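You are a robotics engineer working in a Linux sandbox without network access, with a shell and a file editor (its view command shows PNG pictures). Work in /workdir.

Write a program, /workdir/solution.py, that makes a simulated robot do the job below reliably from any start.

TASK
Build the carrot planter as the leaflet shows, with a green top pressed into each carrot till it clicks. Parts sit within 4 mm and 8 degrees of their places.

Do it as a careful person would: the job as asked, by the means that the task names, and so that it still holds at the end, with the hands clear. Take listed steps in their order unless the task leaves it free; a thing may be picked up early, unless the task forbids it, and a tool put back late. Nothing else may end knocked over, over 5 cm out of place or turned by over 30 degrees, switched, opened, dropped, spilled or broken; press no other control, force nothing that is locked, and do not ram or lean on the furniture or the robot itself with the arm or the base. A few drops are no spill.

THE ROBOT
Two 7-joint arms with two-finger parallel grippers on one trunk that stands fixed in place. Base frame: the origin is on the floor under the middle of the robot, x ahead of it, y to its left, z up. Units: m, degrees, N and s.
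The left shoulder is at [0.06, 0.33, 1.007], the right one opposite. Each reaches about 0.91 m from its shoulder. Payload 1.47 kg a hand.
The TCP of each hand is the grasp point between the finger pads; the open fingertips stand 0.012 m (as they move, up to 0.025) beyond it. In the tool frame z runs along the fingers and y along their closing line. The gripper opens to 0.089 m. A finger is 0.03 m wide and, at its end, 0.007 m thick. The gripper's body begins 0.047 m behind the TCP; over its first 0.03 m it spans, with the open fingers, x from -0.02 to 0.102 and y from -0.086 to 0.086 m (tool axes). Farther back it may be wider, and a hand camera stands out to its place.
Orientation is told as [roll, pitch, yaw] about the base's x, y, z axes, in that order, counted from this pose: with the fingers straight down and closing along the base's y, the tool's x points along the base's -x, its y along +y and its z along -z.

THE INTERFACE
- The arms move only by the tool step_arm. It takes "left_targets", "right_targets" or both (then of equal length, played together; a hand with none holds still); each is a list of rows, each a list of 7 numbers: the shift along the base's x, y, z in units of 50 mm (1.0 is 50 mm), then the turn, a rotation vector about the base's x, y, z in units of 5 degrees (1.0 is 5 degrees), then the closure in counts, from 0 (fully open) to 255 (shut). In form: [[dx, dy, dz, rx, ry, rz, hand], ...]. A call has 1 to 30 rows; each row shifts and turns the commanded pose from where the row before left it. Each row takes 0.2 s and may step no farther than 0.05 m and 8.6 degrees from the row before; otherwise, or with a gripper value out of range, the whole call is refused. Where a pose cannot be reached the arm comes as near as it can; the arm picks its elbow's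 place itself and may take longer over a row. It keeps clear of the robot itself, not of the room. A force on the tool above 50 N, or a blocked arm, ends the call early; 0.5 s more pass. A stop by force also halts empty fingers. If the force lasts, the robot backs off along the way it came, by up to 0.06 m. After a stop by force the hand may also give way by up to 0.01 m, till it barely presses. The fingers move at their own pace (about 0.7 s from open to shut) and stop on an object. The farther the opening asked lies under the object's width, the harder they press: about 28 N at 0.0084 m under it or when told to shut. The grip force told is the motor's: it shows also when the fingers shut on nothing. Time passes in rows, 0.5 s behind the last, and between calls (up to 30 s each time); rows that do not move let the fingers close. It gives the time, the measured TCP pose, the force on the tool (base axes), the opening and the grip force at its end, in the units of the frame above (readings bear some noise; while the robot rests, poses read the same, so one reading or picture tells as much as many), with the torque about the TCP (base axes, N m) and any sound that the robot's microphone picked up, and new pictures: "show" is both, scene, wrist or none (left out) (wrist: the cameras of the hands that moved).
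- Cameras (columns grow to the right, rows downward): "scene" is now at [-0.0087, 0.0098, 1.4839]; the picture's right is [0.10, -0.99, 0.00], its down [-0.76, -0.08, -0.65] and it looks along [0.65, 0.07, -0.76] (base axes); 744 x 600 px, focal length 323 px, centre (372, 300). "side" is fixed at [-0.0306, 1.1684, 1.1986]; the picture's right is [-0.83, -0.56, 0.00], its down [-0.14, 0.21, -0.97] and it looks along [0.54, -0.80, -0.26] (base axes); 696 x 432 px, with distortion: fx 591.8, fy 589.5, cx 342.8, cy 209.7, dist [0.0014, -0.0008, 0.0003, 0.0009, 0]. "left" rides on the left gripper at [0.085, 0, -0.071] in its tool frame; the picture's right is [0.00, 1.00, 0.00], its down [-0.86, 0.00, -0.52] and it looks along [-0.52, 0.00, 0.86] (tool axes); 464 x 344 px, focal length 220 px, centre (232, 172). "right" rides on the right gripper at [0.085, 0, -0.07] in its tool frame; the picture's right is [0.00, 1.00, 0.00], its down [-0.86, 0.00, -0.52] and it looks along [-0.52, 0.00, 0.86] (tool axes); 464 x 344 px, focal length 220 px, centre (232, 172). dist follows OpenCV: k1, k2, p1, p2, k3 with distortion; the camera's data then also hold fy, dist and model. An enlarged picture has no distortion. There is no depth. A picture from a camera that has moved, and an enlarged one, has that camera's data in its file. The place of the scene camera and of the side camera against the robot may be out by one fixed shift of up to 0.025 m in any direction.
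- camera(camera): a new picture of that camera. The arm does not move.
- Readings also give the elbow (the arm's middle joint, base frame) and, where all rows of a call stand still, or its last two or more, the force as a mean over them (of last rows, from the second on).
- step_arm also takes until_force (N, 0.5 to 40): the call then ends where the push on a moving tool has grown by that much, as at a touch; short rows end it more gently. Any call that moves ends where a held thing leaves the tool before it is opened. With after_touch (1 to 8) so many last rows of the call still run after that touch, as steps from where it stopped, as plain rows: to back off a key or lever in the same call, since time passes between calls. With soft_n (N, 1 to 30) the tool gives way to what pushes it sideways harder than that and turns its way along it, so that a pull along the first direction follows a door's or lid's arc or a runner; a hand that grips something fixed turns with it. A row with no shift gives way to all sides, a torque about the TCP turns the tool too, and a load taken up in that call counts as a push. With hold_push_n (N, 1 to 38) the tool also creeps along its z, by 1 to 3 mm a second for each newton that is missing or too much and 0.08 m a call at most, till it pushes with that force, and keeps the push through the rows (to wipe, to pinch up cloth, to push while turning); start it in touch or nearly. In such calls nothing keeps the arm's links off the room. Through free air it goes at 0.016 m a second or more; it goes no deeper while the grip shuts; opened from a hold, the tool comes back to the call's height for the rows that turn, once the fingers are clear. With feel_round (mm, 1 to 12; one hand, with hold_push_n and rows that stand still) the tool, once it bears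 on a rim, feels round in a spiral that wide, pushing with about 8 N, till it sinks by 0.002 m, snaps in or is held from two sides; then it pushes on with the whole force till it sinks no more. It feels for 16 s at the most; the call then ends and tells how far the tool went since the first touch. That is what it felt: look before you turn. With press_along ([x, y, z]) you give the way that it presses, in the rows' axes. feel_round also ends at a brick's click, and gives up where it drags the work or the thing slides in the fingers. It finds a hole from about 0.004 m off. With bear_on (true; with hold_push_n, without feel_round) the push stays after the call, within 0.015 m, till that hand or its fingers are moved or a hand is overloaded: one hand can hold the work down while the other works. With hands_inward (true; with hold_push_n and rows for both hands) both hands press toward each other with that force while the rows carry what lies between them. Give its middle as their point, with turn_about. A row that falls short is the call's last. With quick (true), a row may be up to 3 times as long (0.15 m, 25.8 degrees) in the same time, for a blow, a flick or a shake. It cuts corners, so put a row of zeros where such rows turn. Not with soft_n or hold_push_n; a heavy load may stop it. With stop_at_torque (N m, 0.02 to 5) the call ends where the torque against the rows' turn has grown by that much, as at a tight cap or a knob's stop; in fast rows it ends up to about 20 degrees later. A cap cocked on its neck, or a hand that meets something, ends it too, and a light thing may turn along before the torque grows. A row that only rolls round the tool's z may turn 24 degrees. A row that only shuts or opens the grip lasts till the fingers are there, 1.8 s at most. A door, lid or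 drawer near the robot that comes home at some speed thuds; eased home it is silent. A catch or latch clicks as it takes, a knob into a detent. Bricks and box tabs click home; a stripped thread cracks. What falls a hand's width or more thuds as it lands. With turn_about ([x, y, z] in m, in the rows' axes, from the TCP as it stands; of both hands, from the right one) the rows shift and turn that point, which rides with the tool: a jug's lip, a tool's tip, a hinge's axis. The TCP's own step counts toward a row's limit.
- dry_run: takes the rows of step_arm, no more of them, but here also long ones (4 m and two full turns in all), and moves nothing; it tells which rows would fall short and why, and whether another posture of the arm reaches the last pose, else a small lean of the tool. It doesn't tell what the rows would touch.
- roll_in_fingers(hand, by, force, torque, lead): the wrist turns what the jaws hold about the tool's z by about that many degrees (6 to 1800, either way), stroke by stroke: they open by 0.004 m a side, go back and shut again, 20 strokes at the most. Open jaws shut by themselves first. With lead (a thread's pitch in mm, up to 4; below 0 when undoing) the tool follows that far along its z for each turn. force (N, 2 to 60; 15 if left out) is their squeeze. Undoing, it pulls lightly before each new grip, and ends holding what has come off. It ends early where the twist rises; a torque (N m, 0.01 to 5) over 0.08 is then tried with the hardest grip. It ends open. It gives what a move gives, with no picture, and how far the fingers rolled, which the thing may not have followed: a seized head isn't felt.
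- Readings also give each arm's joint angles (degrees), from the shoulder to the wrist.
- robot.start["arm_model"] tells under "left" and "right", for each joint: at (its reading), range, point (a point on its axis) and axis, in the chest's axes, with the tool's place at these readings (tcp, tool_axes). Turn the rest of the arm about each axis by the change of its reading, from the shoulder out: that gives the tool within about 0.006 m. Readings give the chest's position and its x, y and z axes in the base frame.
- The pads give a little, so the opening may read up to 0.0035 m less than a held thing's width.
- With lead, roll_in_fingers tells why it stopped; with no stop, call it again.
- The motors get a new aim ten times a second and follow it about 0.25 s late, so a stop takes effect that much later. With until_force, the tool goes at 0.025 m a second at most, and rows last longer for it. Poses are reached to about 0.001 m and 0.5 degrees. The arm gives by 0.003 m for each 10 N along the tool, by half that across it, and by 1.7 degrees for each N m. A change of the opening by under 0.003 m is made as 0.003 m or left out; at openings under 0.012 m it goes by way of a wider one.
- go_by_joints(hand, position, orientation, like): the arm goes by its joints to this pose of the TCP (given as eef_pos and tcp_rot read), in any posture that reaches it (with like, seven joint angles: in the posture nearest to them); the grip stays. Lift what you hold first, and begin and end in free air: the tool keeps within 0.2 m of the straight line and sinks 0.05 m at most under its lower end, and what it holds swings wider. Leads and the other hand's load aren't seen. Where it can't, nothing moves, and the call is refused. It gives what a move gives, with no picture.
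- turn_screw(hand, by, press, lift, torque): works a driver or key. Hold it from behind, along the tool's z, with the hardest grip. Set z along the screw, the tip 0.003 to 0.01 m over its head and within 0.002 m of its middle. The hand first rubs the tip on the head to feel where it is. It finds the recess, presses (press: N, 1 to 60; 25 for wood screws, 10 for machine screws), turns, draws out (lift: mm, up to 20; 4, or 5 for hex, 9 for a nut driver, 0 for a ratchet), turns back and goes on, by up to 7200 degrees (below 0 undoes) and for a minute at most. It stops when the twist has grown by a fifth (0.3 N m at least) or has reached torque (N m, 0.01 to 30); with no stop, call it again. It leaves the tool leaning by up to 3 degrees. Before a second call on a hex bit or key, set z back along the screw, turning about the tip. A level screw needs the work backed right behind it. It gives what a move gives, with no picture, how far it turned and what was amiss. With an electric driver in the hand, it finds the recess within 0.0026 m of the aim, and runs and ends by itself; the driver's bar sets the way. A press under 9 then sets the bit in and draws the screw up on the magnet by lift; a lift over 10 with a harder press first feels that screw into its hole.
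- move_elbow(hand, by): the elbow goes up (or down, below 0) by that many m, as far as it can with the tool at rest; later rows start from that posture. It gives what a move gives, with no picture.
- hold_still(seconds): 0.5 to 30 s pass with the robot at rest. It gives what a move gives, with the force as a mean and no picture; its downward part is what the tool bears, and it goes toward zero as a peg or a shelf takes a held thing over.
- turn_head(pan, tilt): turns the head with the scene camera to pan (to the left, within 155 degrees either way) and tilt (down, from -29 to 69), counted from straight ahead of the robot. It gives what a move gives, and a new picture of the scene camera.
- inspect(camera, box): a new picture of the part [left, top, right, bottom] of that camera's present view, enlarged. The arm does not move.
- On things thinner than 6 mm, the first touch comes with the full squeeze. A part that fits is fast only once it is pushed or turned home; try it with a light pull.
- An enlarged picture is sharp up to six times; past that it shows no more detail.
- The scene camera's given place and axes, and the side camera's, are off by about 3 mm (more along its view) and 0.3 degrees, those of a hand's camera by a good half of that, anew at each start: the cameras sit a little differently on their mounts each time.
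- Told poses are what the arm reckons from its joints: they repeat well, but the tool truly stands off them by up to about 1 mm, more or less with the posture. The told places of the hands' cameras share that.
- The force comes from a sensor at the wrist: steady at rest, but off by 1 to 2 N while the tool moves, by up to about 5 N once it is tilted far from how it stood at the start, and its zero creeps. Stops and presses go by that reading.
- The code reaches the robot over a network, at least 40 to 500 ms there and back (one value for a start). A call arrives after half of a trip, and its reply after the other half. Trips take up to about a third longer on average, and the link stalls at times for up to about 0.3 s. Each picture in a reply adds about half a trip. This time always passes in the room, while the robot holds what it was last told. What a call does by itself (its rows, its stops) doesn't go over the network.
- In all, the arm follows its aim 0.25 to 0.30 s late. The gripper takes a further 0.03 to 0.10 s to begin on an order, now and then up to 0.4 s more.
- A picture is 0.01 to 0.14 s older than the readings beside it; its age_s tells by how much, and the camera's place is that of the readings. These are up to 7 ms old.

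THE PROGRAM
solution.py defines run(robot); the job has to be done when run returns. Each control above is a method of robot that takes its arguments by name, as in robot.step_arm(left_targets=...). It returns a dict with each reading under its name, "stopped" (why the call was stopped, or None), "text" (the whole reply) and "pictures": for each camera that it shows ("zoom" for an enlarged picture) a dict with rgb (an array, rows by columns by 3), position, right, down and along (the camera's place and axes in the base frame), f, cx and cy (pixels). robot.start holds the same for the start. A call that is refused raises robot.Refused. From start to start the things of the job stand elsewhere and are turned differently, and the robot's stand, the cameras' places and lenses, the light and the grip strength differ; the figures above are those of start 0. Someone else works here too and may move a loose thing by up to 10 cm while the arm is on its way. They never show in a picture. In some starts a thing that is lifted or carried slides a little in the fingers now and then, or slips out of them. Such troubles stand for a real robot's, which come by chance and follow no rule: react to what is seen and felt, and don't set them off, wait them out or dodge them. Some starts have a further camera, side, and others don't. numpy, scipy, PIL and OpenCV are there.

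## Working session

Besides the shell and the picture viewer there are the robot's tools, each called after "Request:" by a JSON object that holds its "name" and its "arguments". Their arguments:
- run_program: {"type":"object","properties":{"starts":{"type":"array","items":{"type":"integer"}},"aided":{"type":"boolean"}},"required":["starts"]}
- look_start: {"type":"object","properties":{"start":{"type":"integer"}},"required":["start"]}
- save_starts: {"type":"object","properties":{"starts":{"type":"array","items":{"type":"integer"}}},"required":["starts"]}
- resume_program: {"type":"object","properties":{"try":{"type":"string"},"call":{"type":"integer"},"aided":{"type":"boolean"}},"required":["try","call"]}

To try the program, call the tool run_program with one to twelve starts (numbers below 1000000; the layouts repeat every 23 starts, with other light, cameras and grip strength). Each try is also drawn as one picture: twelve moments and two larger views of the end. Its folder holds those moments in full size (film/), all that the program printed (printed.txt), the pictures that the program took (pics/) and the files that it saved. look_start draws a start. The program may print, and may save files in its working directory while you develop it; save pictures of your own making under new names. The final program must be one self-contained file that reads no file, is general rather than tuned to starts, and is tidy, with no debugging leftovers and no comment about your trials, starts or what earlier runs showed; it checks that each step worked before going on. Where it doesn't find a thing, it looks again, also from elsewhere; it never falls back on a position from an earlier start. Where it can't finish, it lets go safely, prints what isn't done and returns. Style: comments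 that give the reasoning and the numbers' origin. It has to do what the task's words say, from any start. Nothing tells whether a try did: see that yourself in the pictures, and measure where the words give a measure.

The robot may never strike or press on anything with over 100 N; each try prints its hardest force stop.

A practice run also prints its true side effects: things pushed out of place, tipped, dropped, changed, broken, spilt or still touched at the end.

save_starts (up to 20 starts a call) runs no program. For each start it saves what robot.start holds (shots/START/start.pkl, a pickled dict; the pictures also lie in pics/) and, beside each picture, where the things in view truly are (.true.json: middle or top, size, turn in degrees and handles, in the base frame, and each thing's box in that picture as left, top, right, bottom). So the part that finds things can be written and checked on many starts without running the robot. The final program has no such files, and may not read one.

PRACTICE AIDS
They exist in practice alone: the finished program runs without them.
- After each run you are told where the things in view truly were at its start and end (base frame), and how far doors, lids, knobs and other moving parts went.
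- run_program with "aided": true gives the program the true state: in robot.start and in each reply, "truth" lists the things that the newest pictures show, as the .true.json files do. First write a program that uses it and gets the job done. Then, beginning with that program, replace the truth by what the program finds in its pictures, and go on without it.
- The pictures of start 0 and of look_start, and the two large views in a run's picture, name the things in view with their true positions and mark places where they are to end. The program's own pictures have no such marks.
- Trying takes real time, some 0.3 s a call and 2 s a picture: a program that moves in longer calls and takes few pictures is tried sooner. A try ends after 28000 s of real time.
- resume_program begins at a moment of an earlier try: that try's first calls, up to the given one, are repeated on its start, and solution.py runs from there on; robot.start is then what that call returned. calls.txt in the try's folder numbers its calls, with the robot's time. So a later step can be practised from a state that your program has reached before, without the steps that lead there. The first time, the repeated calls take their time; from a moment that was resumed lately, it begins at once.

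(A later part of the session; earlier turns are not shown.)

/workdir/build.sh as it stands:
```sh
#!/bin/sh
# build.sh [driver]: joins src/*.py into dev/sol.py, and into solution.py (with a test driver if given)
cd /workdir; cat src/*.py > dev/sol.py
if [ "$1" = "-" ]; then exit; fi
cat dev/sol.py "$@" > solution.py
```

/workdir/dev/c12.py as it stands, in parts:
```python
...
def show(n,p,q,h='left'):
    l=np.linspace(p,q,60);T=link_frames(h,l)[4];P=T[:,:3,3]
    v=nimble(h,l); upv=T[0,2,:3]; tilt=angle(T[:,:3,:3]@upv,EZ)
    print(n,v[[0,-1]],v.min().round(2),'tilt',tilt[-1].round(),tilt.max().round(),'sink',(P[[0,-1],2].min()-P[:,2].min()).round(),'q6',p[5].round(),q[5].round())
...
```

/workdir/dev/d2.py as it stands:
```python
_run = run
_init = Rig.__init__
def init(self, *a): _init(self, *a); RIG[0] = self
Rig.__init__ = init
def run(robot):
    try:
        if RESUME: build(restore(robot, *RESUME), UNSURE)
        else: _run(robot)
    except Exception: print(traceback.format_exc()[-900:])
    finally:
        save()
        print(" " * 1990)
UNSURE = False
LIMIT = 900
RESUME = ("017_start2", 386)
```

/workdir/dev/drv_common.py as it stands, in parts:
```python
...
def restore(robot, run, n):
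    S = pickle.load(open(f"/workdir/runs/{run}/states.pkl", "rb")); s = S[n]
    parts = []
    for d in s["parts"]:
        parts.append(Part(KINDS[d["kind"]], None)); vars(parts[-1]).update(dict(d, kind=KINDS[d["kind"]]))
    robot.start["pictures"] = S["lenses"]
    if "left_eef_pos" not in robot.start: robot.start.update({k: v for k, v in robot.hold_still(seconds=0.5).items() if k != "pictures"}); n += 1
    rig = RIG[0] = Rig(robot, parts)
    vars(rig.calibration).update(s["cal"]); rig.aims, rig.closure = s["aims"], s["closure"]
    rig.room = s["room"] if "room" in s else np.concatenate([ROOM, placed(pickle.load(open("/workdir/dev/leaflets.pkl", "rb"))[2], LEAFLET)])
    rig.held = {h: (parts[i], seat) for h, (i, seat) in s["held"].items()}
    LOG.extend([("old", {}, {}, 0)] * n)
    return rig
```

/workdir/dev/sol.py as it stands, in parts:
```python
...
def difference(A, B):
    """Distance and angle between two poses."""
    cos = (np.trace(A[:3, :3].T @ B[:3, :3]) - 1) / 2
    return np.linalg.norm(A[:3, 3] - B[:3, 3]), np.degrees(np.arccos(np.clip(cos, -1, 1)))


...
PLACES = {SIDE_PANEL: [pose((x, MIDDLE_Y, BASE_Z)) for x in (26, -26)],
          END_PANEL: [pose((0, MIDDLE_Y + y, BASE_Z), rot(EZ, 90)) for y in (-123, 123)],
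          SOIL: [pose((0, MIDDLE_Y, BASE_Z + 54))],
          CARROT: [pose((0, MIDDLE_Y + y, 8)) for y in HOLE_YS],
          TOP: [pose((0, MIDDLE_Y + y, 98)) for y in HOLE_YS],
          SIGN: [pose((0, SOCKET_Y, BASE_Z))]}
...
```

Request:
{"name": "resume_program", "arguments": {"try": "017_start2", "call": 386, "aided": true}}

```text
start 2: the program ran to its end; ended at 1354 s after 405 calls; force stops 0; side effects: none; picture: runs/019_start2/film.png
truly, at the start (base frame, m): long side panel middle [0.624, 0.126, 0.775], turned -87.0 degrees; short end panel middle [0.572, 0.374, 0.775], turned -87.0 degrees; long side panel middle [0.578, 0.124, 0.775], turned -87.0 degrees; short end panel middle [0.568, 0.454, 0.775], turned -87.0 degrees; soil board middle [0.514, 0.12, 0.764], turned -87.0 degrees; wooden carrot middle [0.464, 0.29, 0.76], turned 48.0 degrees; wooden carrot middle [0.469, 0.416, 0.76], turned -85.0 degrees; wooden carrot middle [0.483, 0.476, 0.76], turned -122.0 degrees; wooden carrot middle [0.61, 0.376, 0.76], turned 165.0 degrees; wooden carrot middle [0.603, 0.65, 0.752], turned 80.0 degrees; garden sign middle [0.776, -0.156, 0.811], turned -87.0 degrees; carrot top middle [0.828, -0.144, 0.75], turned -119.0 degrees; carrot top middle [0.589, -0.203, 0.754], turned -14.0 degrees; carrot top middle [0.857, -0.215, 0.746], turned 123.0 degrees; carrot top middle [0.725, -0.217, 0.754], turned 166.0 degrees; carrot top middle [0.581, -0.136, 0.754], turned -20.0 degrees
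truly, at the end (base frame, m): short end panel middle [0.721, 0.028, 0.791], turned 3.0 degrees; long side panel middle [0.688, 0.149, 0.791], turned -87.0 degrees; short end panel middle [0.708, 0.274, 0.791], turned 4.0 degrees; soil board middle [0.715, 0.15, 0.822], turned 93.0 degrees; wooden carrot middle [0.712, 0.193, 0.806], turned 35.0 degrees; wooden carrot middle [0.714, 0.151, 0.806], turned 26.0 degrees; wooden carrot middle [0.717, 0.109, 0.806], turned 47.0 degrees; wooden carrot middle [0.71, 0.234, 0.806], turned 61.0 degrees; wooden carrot middle [0.719, 0.067, 0.806], turned -71.0 degrees; garden sign middle [0.776, -0.156, 0.811], turned -87.0 degrees; carrot top middle [0.828, -0.144, 0.75], turned -120.0 degrees; carrot top middle [0.589, -0.203, 0.754], turned -14.0 degrees; carrot top middle [0.857, -0.215, 0.746], turned 123.0 degrees; carrot top middle [0.725, -0.217, 0.754], turned 166.0 degrees; carrot top middle [0.71, 0.234, 0.876], turned 93.0 degrees
panel is seen that can be taken
Setback: no side panel is seen that can be taken
Setback: no side panel is seen that can be taken
Setback: no side panel is seen that can be taken
Setback: no side panel is seen that can be taken
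Setback: no side panel is seen that can be taken
Setback: no side panel is seen that can be taken
Setback: no side panel is seen that can be taken
Setback: no side panel is seen that can be taken
Setback: no side panel is seen that can be taken
calls 791 real in calls 447 cpu 195
```

```bash
cd /workdir && grep -v '^ *$' runs/019_start2/printed.txt | grep -v 'push' | sed 's/  */ /g' | cut -c1-150 | head -130
```

```text
 [386] press left 2.11 0.0
 TEXT 398 ['heard: snap']
 [404] seen 40/97 top [ 0.4 103.1 98.5] tilt 0.5 share 0.96 moved [ 0.4 -0.4 -1.4] [-0.3 0.1 -0.6] err [ 0.11 0.28 -0.14] 0
Setback: the top hasn't clicked home
Setback: no side panel is seen that can be taken
Setback: no side panel is seen that can be taken
 [477] press left 1.78 0.0
 [487] seen 66/102 top [ 0.6 103.1 98.5] tilt 0.4 share 0.97 moved [-0.2 -0.1 -0.2] [ -1.4 0.8 179.6] err [0.21 0.28 0.11] 0
Setback: no side panel is seen that can be taken
Setback: no side panel is seen that can be taken
Setback: no side panel is seen that can be taken
Setback: no side panel is seen that can be taken
Setback: no side panel is seen that can be taken
Setback: no side panel is seen that can be taken
Setback: no side panel is seen that can be taken
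Setback: no side panel is seen that can be taken
Setback: no side panel is seen that can be taken
Setback: no side panel is seen that can be taken
Setback: no side panel is seen that can be taken
Setback: no side panel is seen that can be taken
Setback: no side panel is seen that can be taken
Setback: no side panel is seen that can be taken
calls 791 real in calls 447 cpu 195
```

```bash
cd /workdir; python - <<'E'
s=open('dev/drv_common.py').read()
s=s.replace('''    robot.start["pictures"] = S["lenses"]
''','''    for p in parts:
        if p.place is not None: p.place = min(PLACES[p.kind], key=lambda T: difference(T, p.place)[0])
    robot.start["pictures"] = S["lenses"]
''')
open('dev/drv_common.py','w').write(s)
E
cat > show.sh <<'E'
#!/bin/sh
# show.sh RUN [grep -E pattern to keep]
grep -v '^ *$' /workdir/runs/$1*/printed.txt | grep -E "${2:-.}" | sed 's/  */ /g; s/\[ /[/g' | cut -c1-150
E
chmod +x show.sh; ./build.sh dev/drv_common.py dev/d2.py
```

```text
(no output)
```

Request:
{"name": "resume_program", "arguments": {"try": "017_start2", "call": 386, "aided": true}}

```text
start 2: the program ran to its end; ended at 1541 s after 528 calls; force stops 0; side effects: none; picture: runs/020_start2/film.png
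truly, at the start (base frame, m): long side panel middle [0.624, 0.126, 0.775], turned -87.0 degrees; short end panel middle [0.572, 0.374, 0.775], turned -87.0 degrees; long side panel middle [0.578, 0.124, 0.775], turned -87.0 degrees; short end panel middle [0.568, 0.454, 0.775], turned -87.0 degrees; soil board middle [0.514, 0.12, 0.764], turned -87.0 degrees; wooden carrot middle [0.464, 0.29, 0.76], turned 48.0 degrees; wooden carrot middle [0.469, 0.416, 0.76], turned -85.0 degrees; wooden carrot middle [0.483, 0.476, 0.76], turned -122.0 degrees; wooden carrot middle [0.61, 0.376, 0.76], turned 165.0 degrees; wooden carrot middle [0.603, 0.65, 0.752], turned 80.0 degrees; garden sign middle [0.776, -0.156, 0.811], turned -87.0 degrees; carrot top middle [0.828, -0.144, 0.75], turned -119.0 degrees; carrot top middle [0.589, -0.203, 0.754], turned -14.0 degrees; carrot top middle [0.857, -0.215, 0.746], turned 123.0 degrees; carrot top middle [0.725, -0.217, 0.754], turned 166.0 degrees; carrot top middle [0.581, -0.136, 0.754], turned -20.0 degrees
truly, at the end (base frame, m): short end panel middle [0.724, 0.029, 0.791], turned 3.0 degrees; long side panel middle [0.69, 0.149, 0.791], turned -86.0 degrees; short end panel middle [0.709, 0.274, 0.791], turned 4.0 degrees; soil board middle [0.717, 0.15, 0.822], turned 94.0 degrees; wooden carrot middle [0.714, 0.193, 0.806], turned 35.0 degrees; wooden carrot middle [0.716, 0.151, 0.806], turned 27.0 degrees; wooden carrot middle [0.719, 0.109, 0.806], turned 46.0 degrees; wooden carrot middle [0.711, 0.234, 0.806], turned 61.0 degrees; wooden carrot middle [0.721, 0.067, 0.806], turned -73.0 degrees; garden sign middle [0.568, -0.4, 0.745], turned 32.0 degrees; carrot top middle [0.534, -0.079, 0.754],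 turned -64.0 degrees; carrot top middle [0.721, 0.067, 0.876], turned -87.0 degrees; carrot top middle [0.719, 0.109, 0.876], turned 93.0 degrees; carrot top middle [0.716, 0.151, 0.876], turned -87.0 degrees; carrot top middle [0.711, 0.234, 0.876], turned 94.0 degrees; project board middle [0.638, 0.127, 0.76], turned -87.0 degrees
42] 93
Traceback (most recent call last):
  File "solution.py", line 1913, in run
    if RESUME: build(restore(robot, *RESUME), UNSURE)
               ~~~~~^^^^^^^^^^^^^^^^^^^^^^^^^^^^^^^^^
  File "solution.py", line 1798, in build
    snapshot(rig)
    ~~~~~~~~^^^^^
  File "solution.py", line 1891, in snapshot
    if len(LOG) > LIMIT and not rig.held: raise RuntimeError("limit")
                                          ^^^^^^^^^^^^^^^^^^^^^^^^^^^
RuntimeError: limit

calls 914 real in calls 742 cpu 65
```

```bash
cd /workdir && ./show.sh 020 | grep -v push | head -120
```

```text
 [386] press left 2.1 0.0
 TEXT 398 ['heard: snap']
 [404] seen 41/97 top [0.1 103.1 98.4] tilt 0.3 share 0.98 moved [0. -0.3 -1.5] [-0.1 -0. -0.5] err [-0.33 0.26 -0.19] 0
404 ASIDE top [-144. -327. 6.] r w53 d3.5 o11 tilt 5>3 az-4 slide 0 cost 12.0 658.8
 [408] seen 93/97 top [-135.2 -298.5 7.8] tilt 93.4 share 0.79 moved [-0.1 0.2 -0. ] [-0.2 -0.5 -0.1] err [-0.48 -0.1 -0.72] 93
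 [411] short by [0.5 0.4 0.3] [0. 0. 0.]
 [412] gripped 36.1 52.85 [-1.2 -3.5 4.2]
Setback: the top is stuck
 TEXT 433 ['heard: thud']
444 ASIDE top [-9. -348. 6.] r w53 d2.0 o6 tilt 7>9 az99 slide 0 cost 16.8 724.7
 [448] seen 82/84 top [-17.5 -376.9 7.5] tilt 93.4 share 0.97 moved [0.5 -0.2 0. ] [0.2 0.7 0.9] err [-2.61 0.36 -0.76] 93
 [451] short by [-0.6 -0. -8.8] [1.9 0.6 -0.6]
Setback: the fingers met something on their way to the top
477 ASIDE top [-74. -124. 11.] l w53 d3.5 o-6 tilt 20>62 az-34 slide 5 cost 18.6 783.4
 [482] seen 83/83 top [-54.4 -102. 4.4] tilt 77.3 share 0.94 moved [-0.1 0.1 -0. ] [0.6 -0.5 0.3] err [-1.59 -0.35 -0.07] 77
 [485] short by [0.5 -0.7 0.1] [-0.2 -0.3 -0.4]
 [486] gripped 38.0 52.85 [-0.9 0.8 4.3]
 [495] laid top [-157.5 -192.9 6. ] tilt 92.9 share 1.00 moved [0. 0. 0.] [0. 0. 0.] err [-1.29 0.56 -1.63] 93
495 top [-187. -199. 4.] l w32 d3.5 o0 tilt 5>90 az-0 slide 0 cost 14.7 823.4
 [499] seen 88/88 top [-156.7 -193.1 6. ] tilt 93.3 share 0.88 moved [0.9 -0.2 0.1] [0.2 -0.4 0.2] err [-0.4 0.21 -1.77] 93
 [502] short by [-0.2 1. -0. ] [-0.3 0.1 0.3]
 [503] gripped 31.5 32 [-0.4 0.3 1.1]
 [507] observer True
 [510] in hand 3v 1 top [-0.6 -62.7 135.5] tilt 1.8 share 0.83 moved [-1.5 1.6 -0.1] [1.6 -0.9 -0.5] err [-0.34 0.89 -0.55] 2
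 [510] crown [1.3 -63.4 108.1] 0.6
 [514] in hand 3v 1 top [0.5 -63.7 110.4] tilt 0.2 share 0.77 moved [-0.4 0.2 -0.5] [-0.1 0.5 -0.1] err [-0.66 0.79 -0.6 ] 1
 [514] crown [1. -63.2 107.9] 0.54
 [516] ENTER True [0. 0.] -3.87 -0.3
 [518] down 0.75 0.0 [0.4 -0.7 0.9]
 [523] seen 27/105 top [1.2 -63.9 98.4] tilt 0.3 share 0.92 moved [0.2 -0.7 0.5] [-0.2 0.3 -0.4] err [-1.03 -0.25 -0.61] 0
 [523] press left 3.56 10.0
 TEXT 535 ['heard: snap']
 [541] seen 44/94 top [1.2 -64.1 98.2] tilt 0.3 share 0.90 moved [0.1 -0.2 -0.2] [0.5 -0.1 179.7] err [-1.02 0.34 0.16] 0
541 ASIDE top [-9. -348. 5.] r w53 d2.0 o11 tilt 17>19 az177 slide 0 cost 18.3 897.4
 [545] seen 82/89 top [-17.3 -376.9 7.1] tilt 93.0 share 0.90 moved [-0.1 0.3 0.6] [-0.3 0.4 0.4] err [-2.03 0.49 -0.64] 93
 [548] short by [0.3 0.2 0.3] [-0.6 0.4 0.3]
 [549] gripped 36.9 52.85 [3.5 2.2 1.1]
REFUSED 550 the top has left the fingers 0
Setback: the top has left the fingers
576 ASIDE top [120. -354. -3.] r w32 d3.5 o-11 tilt 49>47 az-76 slide 0 cost 16.3 956.5
 [582] seen 83/84 top [94.6 -369.4 -2. ] tilt 91.6 share 0.92 moved [0.7 0.1 0.4] [-0.8 0.5 -0.1] err [-0.49 -0.34 -0.99] 93
 [585] short by [-0.5 0. 0.1] [-0.9 0.6 0.2]
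 [586] gripped 31.5 32 [-0.4 0.7 0.2]
 [596] laid top [-203.9 -273.2 7.6] tilt 93.0 share 1.00 moved [0. 0. 0.] [0. 0. 0.] err [-1.61 -0.21 -0.09] 93
596 top [-196. -302. 6.] r w32 d2.0 o0 tilt 3>90 az-15 slide 0 cost 13.4 1001.5
 [601] seen 96/96 top [-204.1 -273.1 7.6] tilt 93.4 share 0.85 moved [-0.2 0.1 0. ] [0.3 0.1 0.1] err [-1.76 -0.14 -0.23] 93
 [604] short by [0.6 -0. 0.5] [-0.5 0.3 0.5]
 [605] gripped 31.5 32 [-0.5 0.2 0.6]
 [610] observer True
 [613] in hand 3v 3 top [0.6 -21.2 134.1] tilt 1.6 share 0.64 moved [0.4 1.1 -1.8] [1.5 0.8 -3.2] err [0.6 0.47 -1.82] 2
 [613] crown [0.2 -21.1 107.9] 0.62
 [613] adapted 0.0
 [617] in hand 3v 3 top [0.2 -21. 110.6] tilt 1.4 share 0.64 moved [-0.7 -0. -0.7] [0.1 1.3 -1.4] err [0.46 0.33 -2.38] 1
 [617] crown [-0.1 -21.1 107.9] 0.53
 [619] ENTER True [0. 0.] -4.45 -0.0
 [620] down -0.96 0.0 [-0.6 0.5 3. ]
 [625] seen 24/115 top [1.2 -22.2 98.6] tilt 0.4 share 0.79 moved [1.3 -1. 0.8] [-0.3 -0.2 4.3] err [-0.38 -0.52 -0.3 ] 1
 [625] press left 2.3 10.0
 TEXT 639 ['heard: snap']
 [644] seen 25/59 top [0.8 -22.7 98.3] tilt 0.1 share 0.96 moved [-0.4 -0.5 -0.3] [0.3 -0.4 -169.8] err [-0.55 -0.23 0.4 ] 0
644 ASIDE top [15. -320. 5.] r w53 d2.0 o-11 tilt 51>49 az-56 slide 0 cost 26.0 1075.1
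 [649] seen 78/78 top [-11.2 -306.5 5.2] tilt 90.5 share 0.82 moved [0.8 1. 0.3] [-0.1 0.7 -1.3] err [-1.1 -0.12 -1.16] 93
 [652] short by [0.5 0.1 0.3] [-0.4 0.5 0.1]
 [653] gripped 44.8 52.85 [-0.6 0.5 0.7]
 [664] laid top [-180. -292.9 6.5] tilt 92.8 share 1.00 moved [0. 0. 0.] [0. 0. 0.] err [-0.93 0.5 -1.08] 93
664 top [-194. -320. 5.] r w32 d3.5 o0 tilt 4>90 az0 slide 0 cost 21.8 1115.9
 [670] seen 95/99 top [-180.4 -294. 7. ] tilt 92.8 share 0.68 moved [-0.4 -1.1 0.6] [0.1 0.1 -0.4] err [-1.57 -0.5 -0.55] 93
 [673] short by [0.1 0.5 0. ] [-0.7 0.5 0.3]
 [674] gripped 31.5 32 [-0.9 0.5 0.3]
 [679] observer True
 [682] in hand 3v 1 top [-0.7 21. 135.3] tilt 1.7 share 0.71 moved [-0.9 1.4 -0.7] [1.7 0.6 0.8] err [-1.22 0.53 0.42] 2
 [682] crown [0. 20. 108.] 0.0
 [686] in hand 3v 3 top [-0.1 20.4 111.1] tilt 0.5 share 0.55 moved [-0.4 0.6 0.3] [0.4 0.4 -0.3] err [-0.81 0.48 0.17] 0
 [686] crown [0. 20. 108.] 0.0
 [688] ENTER True [0. 0.] -5.05 -0.1
 [689] down 1.89 0.0 [-0.7 0.5 1.1]
 [694] seen 12/114 top [0.6 19.7 99.5] tilt 0.3 share 0.79 moved [0.6 -0.3 1.5] [0.3 0.2 0.3] err [-1.09 1.01 0.63] 0
 [694] press left 1.85 0.0
 TEXT 709 ['heard: snap']
 [714] seen 25/62 top [-0.1 19.6 98.6] tilt 0.1 share 0.87 moved [-0.6 -0.2 -0.9] [-0.3 -0.3 -0.5] err [-0.95 -0.07 0.75] 0
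714 ASIDE sign [45. -290. 64.] r w10 d3.0 o0 tilt 61>30 az-61 slide 5 cost 15.1 1198.3
 [720] seen 54/62 sign [47.2 -289.6 0.3] tilt 1.2 share 0.79 moved [1.8 0.4 0. ] [0.2 -0.4 0.1] err [-0.5 0.55 0.7 ] 0
 [723] short by [0.1 0.6 0.7] [-0.5 0.7 0.3]
 [724] gripped 9.9 10 [-0.5 0.9 0.5]
 [733] laid sign [-147.3 -577.1 -3.7] tilt 90.1 share 1.00 moved [0. 0. 0.] [0. 0. 0.] err [-0.42 0.37 -1.03] 90
733 ASIDE top [97. -281. 1.] r w36 d5.0 o11 tilt 20>33 az92 slide 2 cost 14.7 1236.3
 [737] seen 55/59 top [121.7 -298.8 -3.5] tilt 81.2 share 0.91 moved [0.4 -0.2 -0.3] [-0.7 0.9 -0.2] err [-1.2 0.1 -0.96] 82
 [740] short by [-0.1 -0.1 0.3] [-0.7 0.6 0.3]
 [741] gripped 35.0 35.72 [-0.9 0.5 0.8]
REFUSED 743 go_by_joints was refused: it found no way there; nothing moved [8.3 63.2 12.3 52.1 -18.4 43.4 -153.6] [9.2 36.2 2.2 86.4 15. 54.5 -45.2]
 [752] laid top [-182.6 -272.6 7.6] tilt 93.3 share 1.00 moved [0. 0. 0.] [0. 0. 0.] err [-1.86 -0.04 -0.16] 93
752 ASIDE top [-194. -300. 6.] r w32 d5.0 o-6 tilt 4>3 az14 slide 0 cost 4.4 1271.6
 [756] seen 91/97 top [-182.3 -273.2 7.5] tilt 93.1 share 0.82 moved [0.2 -0.7 -0.1] [-0.2 -0. -0.5] err [-1.85 -0.62 -0.2 ] 93
 [759] short by [0.2 0.4 -0.2] [-0.5 0.6 0.4]
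 [760] gripped 31.5 32 [-0.6 0.9 1.1]
 [768] laid top [-166.6 -293.1 6.7] tilt 92.6 share 1.00 moved [0. 0. 0.] [0. 0. 0.] err [-2.15 -0.35 -0.72] 93
768 ASIDE top [-196. -300. 5.] r w32 d3.5 o0 tilt 5>3 az14 slide 0 cost 3.2 1300.0
 [772] seen 80/80 top [-166.6 -292.5 6.9] tilt 92.4 share 0.93 moved [0. 0.6 0.2] [-0.5 0. 0.3] err [-2.08 0.1 -0.41] 93
 [775] short by [0. 0.2 0.3] [-1. 0.8 0.5]
 [776] gripped 31.5 32 [-0.8 0.4 0.7]
 [784] laid top [-166. -291.9 7.2] tilt 92.9 share 1.00 moved [0. 0. 0.] [0. 0. 0.] err [-1.45 -0.46 -0.39] 93
784 ASIDE top [-195. -299. 6.] r w32 d5.0 o-6 tilt 3>3 az14 slide 0 cost 3.0 1326.0
 [788] seen 84/84 top [-166. -291.7 7.4] tilt 93.0 share 0.91 moved [-0. 0.2 0.1] [-0.1 -0.1 0.1] err [-1.47 -0.35 -0.32] 93
 [791] short by [0.3 0.4 -0.1] [-0.7 0.8 0.4]
 [792] gripped 31.5 32 [-0.9 1.1 1.6]
 [800] laid top [-166. -293.3 7. ] tilt 92.9 share 1.00 moved [0. 0. 0.] [0. 0. 0.] err [-1.66 -0.15 -0.58] 93
800 ASIDE top [-195. -300. 5.] r w32 d3.5 o0 tilt 3>3 az25 slide 0 cost 3.3 1351.1
 [804] seen 80/80 top [-165.9 -293.1 7.1] tilt 92.9 share 0.91 moved [0.1 0.2 0.1] [-0.1 -0. 0. ] err [-1.55 0.04 -0.51] 93
 [807] short by [0.3 -0.1 0.1] [-1. 0.8 0.2]
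 [808] gripped 31.5 32 [-0.7 1. 0.3]
 [816] laid top [-168.2 -187.1 7.2] tilt 92.9 share 1.00 moved [0. 0. 0.] [0. 0. 0.] err [-1.56 0.37 -0.33] 93
816 ASIDE top [-195. -199. 6.] l w32 d5.0 o-6 tilt 3>3 az25 slide 0 cost 3.6 1379.0
 [822] seen 79/82 top [-168. -186.7 7.3] tilt 92.9 share 0.96 moved [0.1 0.3 0.1] [-0. -0. 0.1] err [-1.43 0.68 -0.21] 93
 [825] short by [0. 0.4 -0.4] [-0.8 0.6 1.3]
 [826] gripped 31.5 32 [-0.9 0.8 3.1]
 [834] laid top [-167.9 -187.6 7.3] tilt 93.0 share 1.00 moved [0. 0. 0.] [0. 0. 0.] err [-1.49 0.22 -0.27] 93
834 ASIDE top [-195. -200. 6.] l w32 d5.0 o-6 tilt 3>3 az25 slide 0 cost 3.0 1409.1
 [838] seen 80/80 top [-167.8 -187.3 7.2] tilt 92.7 share 0.95 moved [0.1 0.3 -0.1] [-0.3 0.2 0.1] err [-1.33 0.45 -0.25] 93
 [841] short by [-0.2 0.3 -0.5] [-0.1 0.1 0.5]
 [842] gripped 31.5 32 [-0.2 -0.9 0.7]
```

```bash
cd /workdir && wc -l src/*.py && cat build.sh && cat dev/d2.py dev/drv_common.py
```

```text
  148 src/10_geometry.py
  140 src/20_arm.py
  222 src/30_models.py
  376 src/40_vision.py
  318 src/50_rig.py
   86 src/55_find.py
  253 src/60_plan.py
  288 src/70_job.py
 1831 total
#!/bin/sh
# build.sh [driver]: joins src/*.py into dev/sol.py, and into solution.py (with a test driver if given)
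cd /workdir; cat src/*.py > dev/sol.py
if [ "$1" = "-" ]; then exit; fi
cat dev/sol.py "$@" > solution.py
_run = run
_init = Rig.__init__
def init(self, *a): _init(self, *a); RIG[0] = self
Rig.__init__ = init
def run(robot):
    try:
        if RESUME: build(restore(robot, *RESUME), UNSURE)
        else: _run(robot)
    except Exception: print(traceback.format_exc()[-900:])
    finally:
        save()
        print(" " * 1990)
UNSURE = False
LIMIT = 900
RESUME = ("017_start2", 386)


# ---- development driver
import pickle, time, traceback
np.set_printoptions(precision=2, suppress=True, linewidth=200)
LOG = []; LAST = [None]
_call = Rig.call
def call(self, control, **kw):
    t = time.time()
    try: r = _call(self, control, **kw)
    except Setback as e:
        print("REFUSED", len(LOG) + 1, e, self.joints(kw["hand"]) if "hand" in kw else "", np.round(kw.get("like", 0), 1))
        LOG.append((control, kw, {}, 0))
        raise
    for p in (r.get("pictures") or {}).values(): LAST[0] = p
    LOG.append((control, kw, {k: v for k, v in r.items() if k != "pictures"}, time.time() - t))
    if r.get("stopped") and "as much as was asked" not in r["stopped"]: print("STOP", len(LOG), control, r["stopped"])
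    known = ("t:", "left", "right", "chest", "head pan", "stops so", "stopped", "hardest")
    extra = [l for l in r["text"].split("\n") if not l.startswith(known)] if "left_eef_pos" in r else []
    if extra: print("   TEXT", len(LOG), extra)
    return r
Rig.call = call
VIEWS = []
_photo = Rig.photograph
def photograph(self, camera, *a, **k):
    v = _photo(self, camera, *a, **k)
    v.number = len(LOG)
    VIEWS.append(dict(n=len(LOG), camera=camera, T=v.T, picture=dict(LAST[0], rgb=cv2.imencode(".jpg", np.asarray(LAST[0]["rgb"], np.uint8)[..., ::-1], [cv2.IMWRITE_JPEG_QUALITY, 96, cv2.IMWRITE_JPEG_SAMPLING_FACTOR, cv2.IMWRITE_JPEG_SAMPLING_FACTOR_444])[1].tobytes()), robot_solids=v.cover, balance=self.calibration.balance(camera), base=self.calibration.base.copy(), mounts=dict(self.calibration.mounts),
                      parts=[(p.kind.name, p.T) for p in self.parts], tools={h: self.tool(h) for h in HANDS}))
    return v
Rig.photograph = photograph
def save():
    pickle.dump((LOG, VIEWS), open("log.pkl", "wb"))
    pickle.dump(STATES, open("states.pkl", "wb"))
    print("calls", len(LOG), "real in calls", round(sum(l[3] for l in LOG)), "cpu", round(time.process_time()))
RIG = [None]
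NAMES = {'carrot top': TOP, 'long side panel': SIDE_PANEL, 'short end panel': END_PANEL, 'soil board': SOIL, 'garden sign': SIGN, 'wooden carrot': CARROT}
def say(*a): print(f"  [{len(LOG)}]", *[round(float(x), 2) if isinstance(x, float) else x for x in a])
def true_of(kind, T):
    best = None
    for l in LOG[::-1][:3]:
        th = l[2].get("truth") or []
        for t in (th["things"] if isinstance(th, dict) else th):
            if NAMES.get(t["name"]) is kind:
                d = apply(T, kind.middle) - apply(RIG[0].calibration.base, 1000 * np.array(t["centre"]))
                if best is None or np.linalg.norm(d) < np.linalg.norm(best[0]): best = d, t.get("tilt")
    return best if best and np.linalg.norm(best[0]) < 40 else ""
def note(what, part, T, share):
    say(what, part.kind.name, T[:3, 3].round(1), f"tilt {angle(T[:3, 2], EZ):.1f} share {share:.2f} moved", (T[:3, 3] - part.T[:3, 3]).round(1), Rotation.from_matrix(T[:3, :3] @ part.T[:3, :3].T).as_rotvec(degrees=True).round(1), "err", *true_of(part.kind, T))
def desc(m):
    pk = m.part.T @ m.turn @ m.grasp; pt = m.goal @ m.grasp; pad = apply(inv(m.grasp), m.pinch.spot)
    return f"{m.part.kind.name} {m.part.middle.round()} {m.hand[0]} w{m.pinch.width:.0f} d{fingertip(m.pinch.width)-pad[2]:.1f} o{pad[0]:.0f} tilt {angle(pk[:3,2],-EZ):.0f}>{angle(pt[:3,2],-EZ):.0f} az{np.degrees(np.arctan2(pt[1,2],pt[0,2])):.0f} slide {m.slide:.0f} cost {m.cost:.1f}"
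STATES = {}
KINDS = {k.name: k for k in NAMES.values()}
def snapshot(rig):
    import copy
    STATES[len(LOG)] = copy.deepcopy(dict(cal=vars(rig.calibration), parts=[dict(vars(p), kind=p.kind.name) for p in rig.parts], room=rig.room, aims=rig.aims, closure=rig.closure,
        held={h: (rig.parts.index(p), s) for h, (p, s) in rig.held.items()}))
    STATES["lenses"] = rig.lenses
    if len(LOG) > LIMIT and not rig.held: raise RuntimeError("limit")
def restore(robot, run, n):
    S = pickle.load(open(f"/workdir/runs/{run}/states.pkl", "rb")); s = S[n]
    parts = []
    for d in s["parts"]:
        parts.append(Part(KINDS[d["kind"]], None)); vars(parts[-1]).update(dict(d, kind=KINDS[d["kind"]]))
    for p in parts:
        if p.place is not None: p.place = min(PLACES[p.kind], key=lambda T: difference(T, p.place)[0])
    robot.start["pictures"] = S["lenses"]
    if "left_eef_pos" not in robot.start: robot.start.update({k: v for k, v in robot.hold_still(seconds=0.5).items() if k != "pictures"}); n += 1
    rig = RIG[0] = Rig(robot, parts)
    vars(rig.calibration).update(s["cal"]); rig.aims, rig.closure = s["aims"], s["closure"]
    rig.room = s["room"] if "room" in s else np.concatenate([ROOM, placed(pickle.load(open("/workdir/dev/leaflets.pkl", "rb"))[2], LEAFLET)])
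    rig.held = {h: (parts[i], seat) for h, (i, seat) in s["held"].items()}
    LOG.extend([("old", {}, {}, 0)] * n)
    return rig
```

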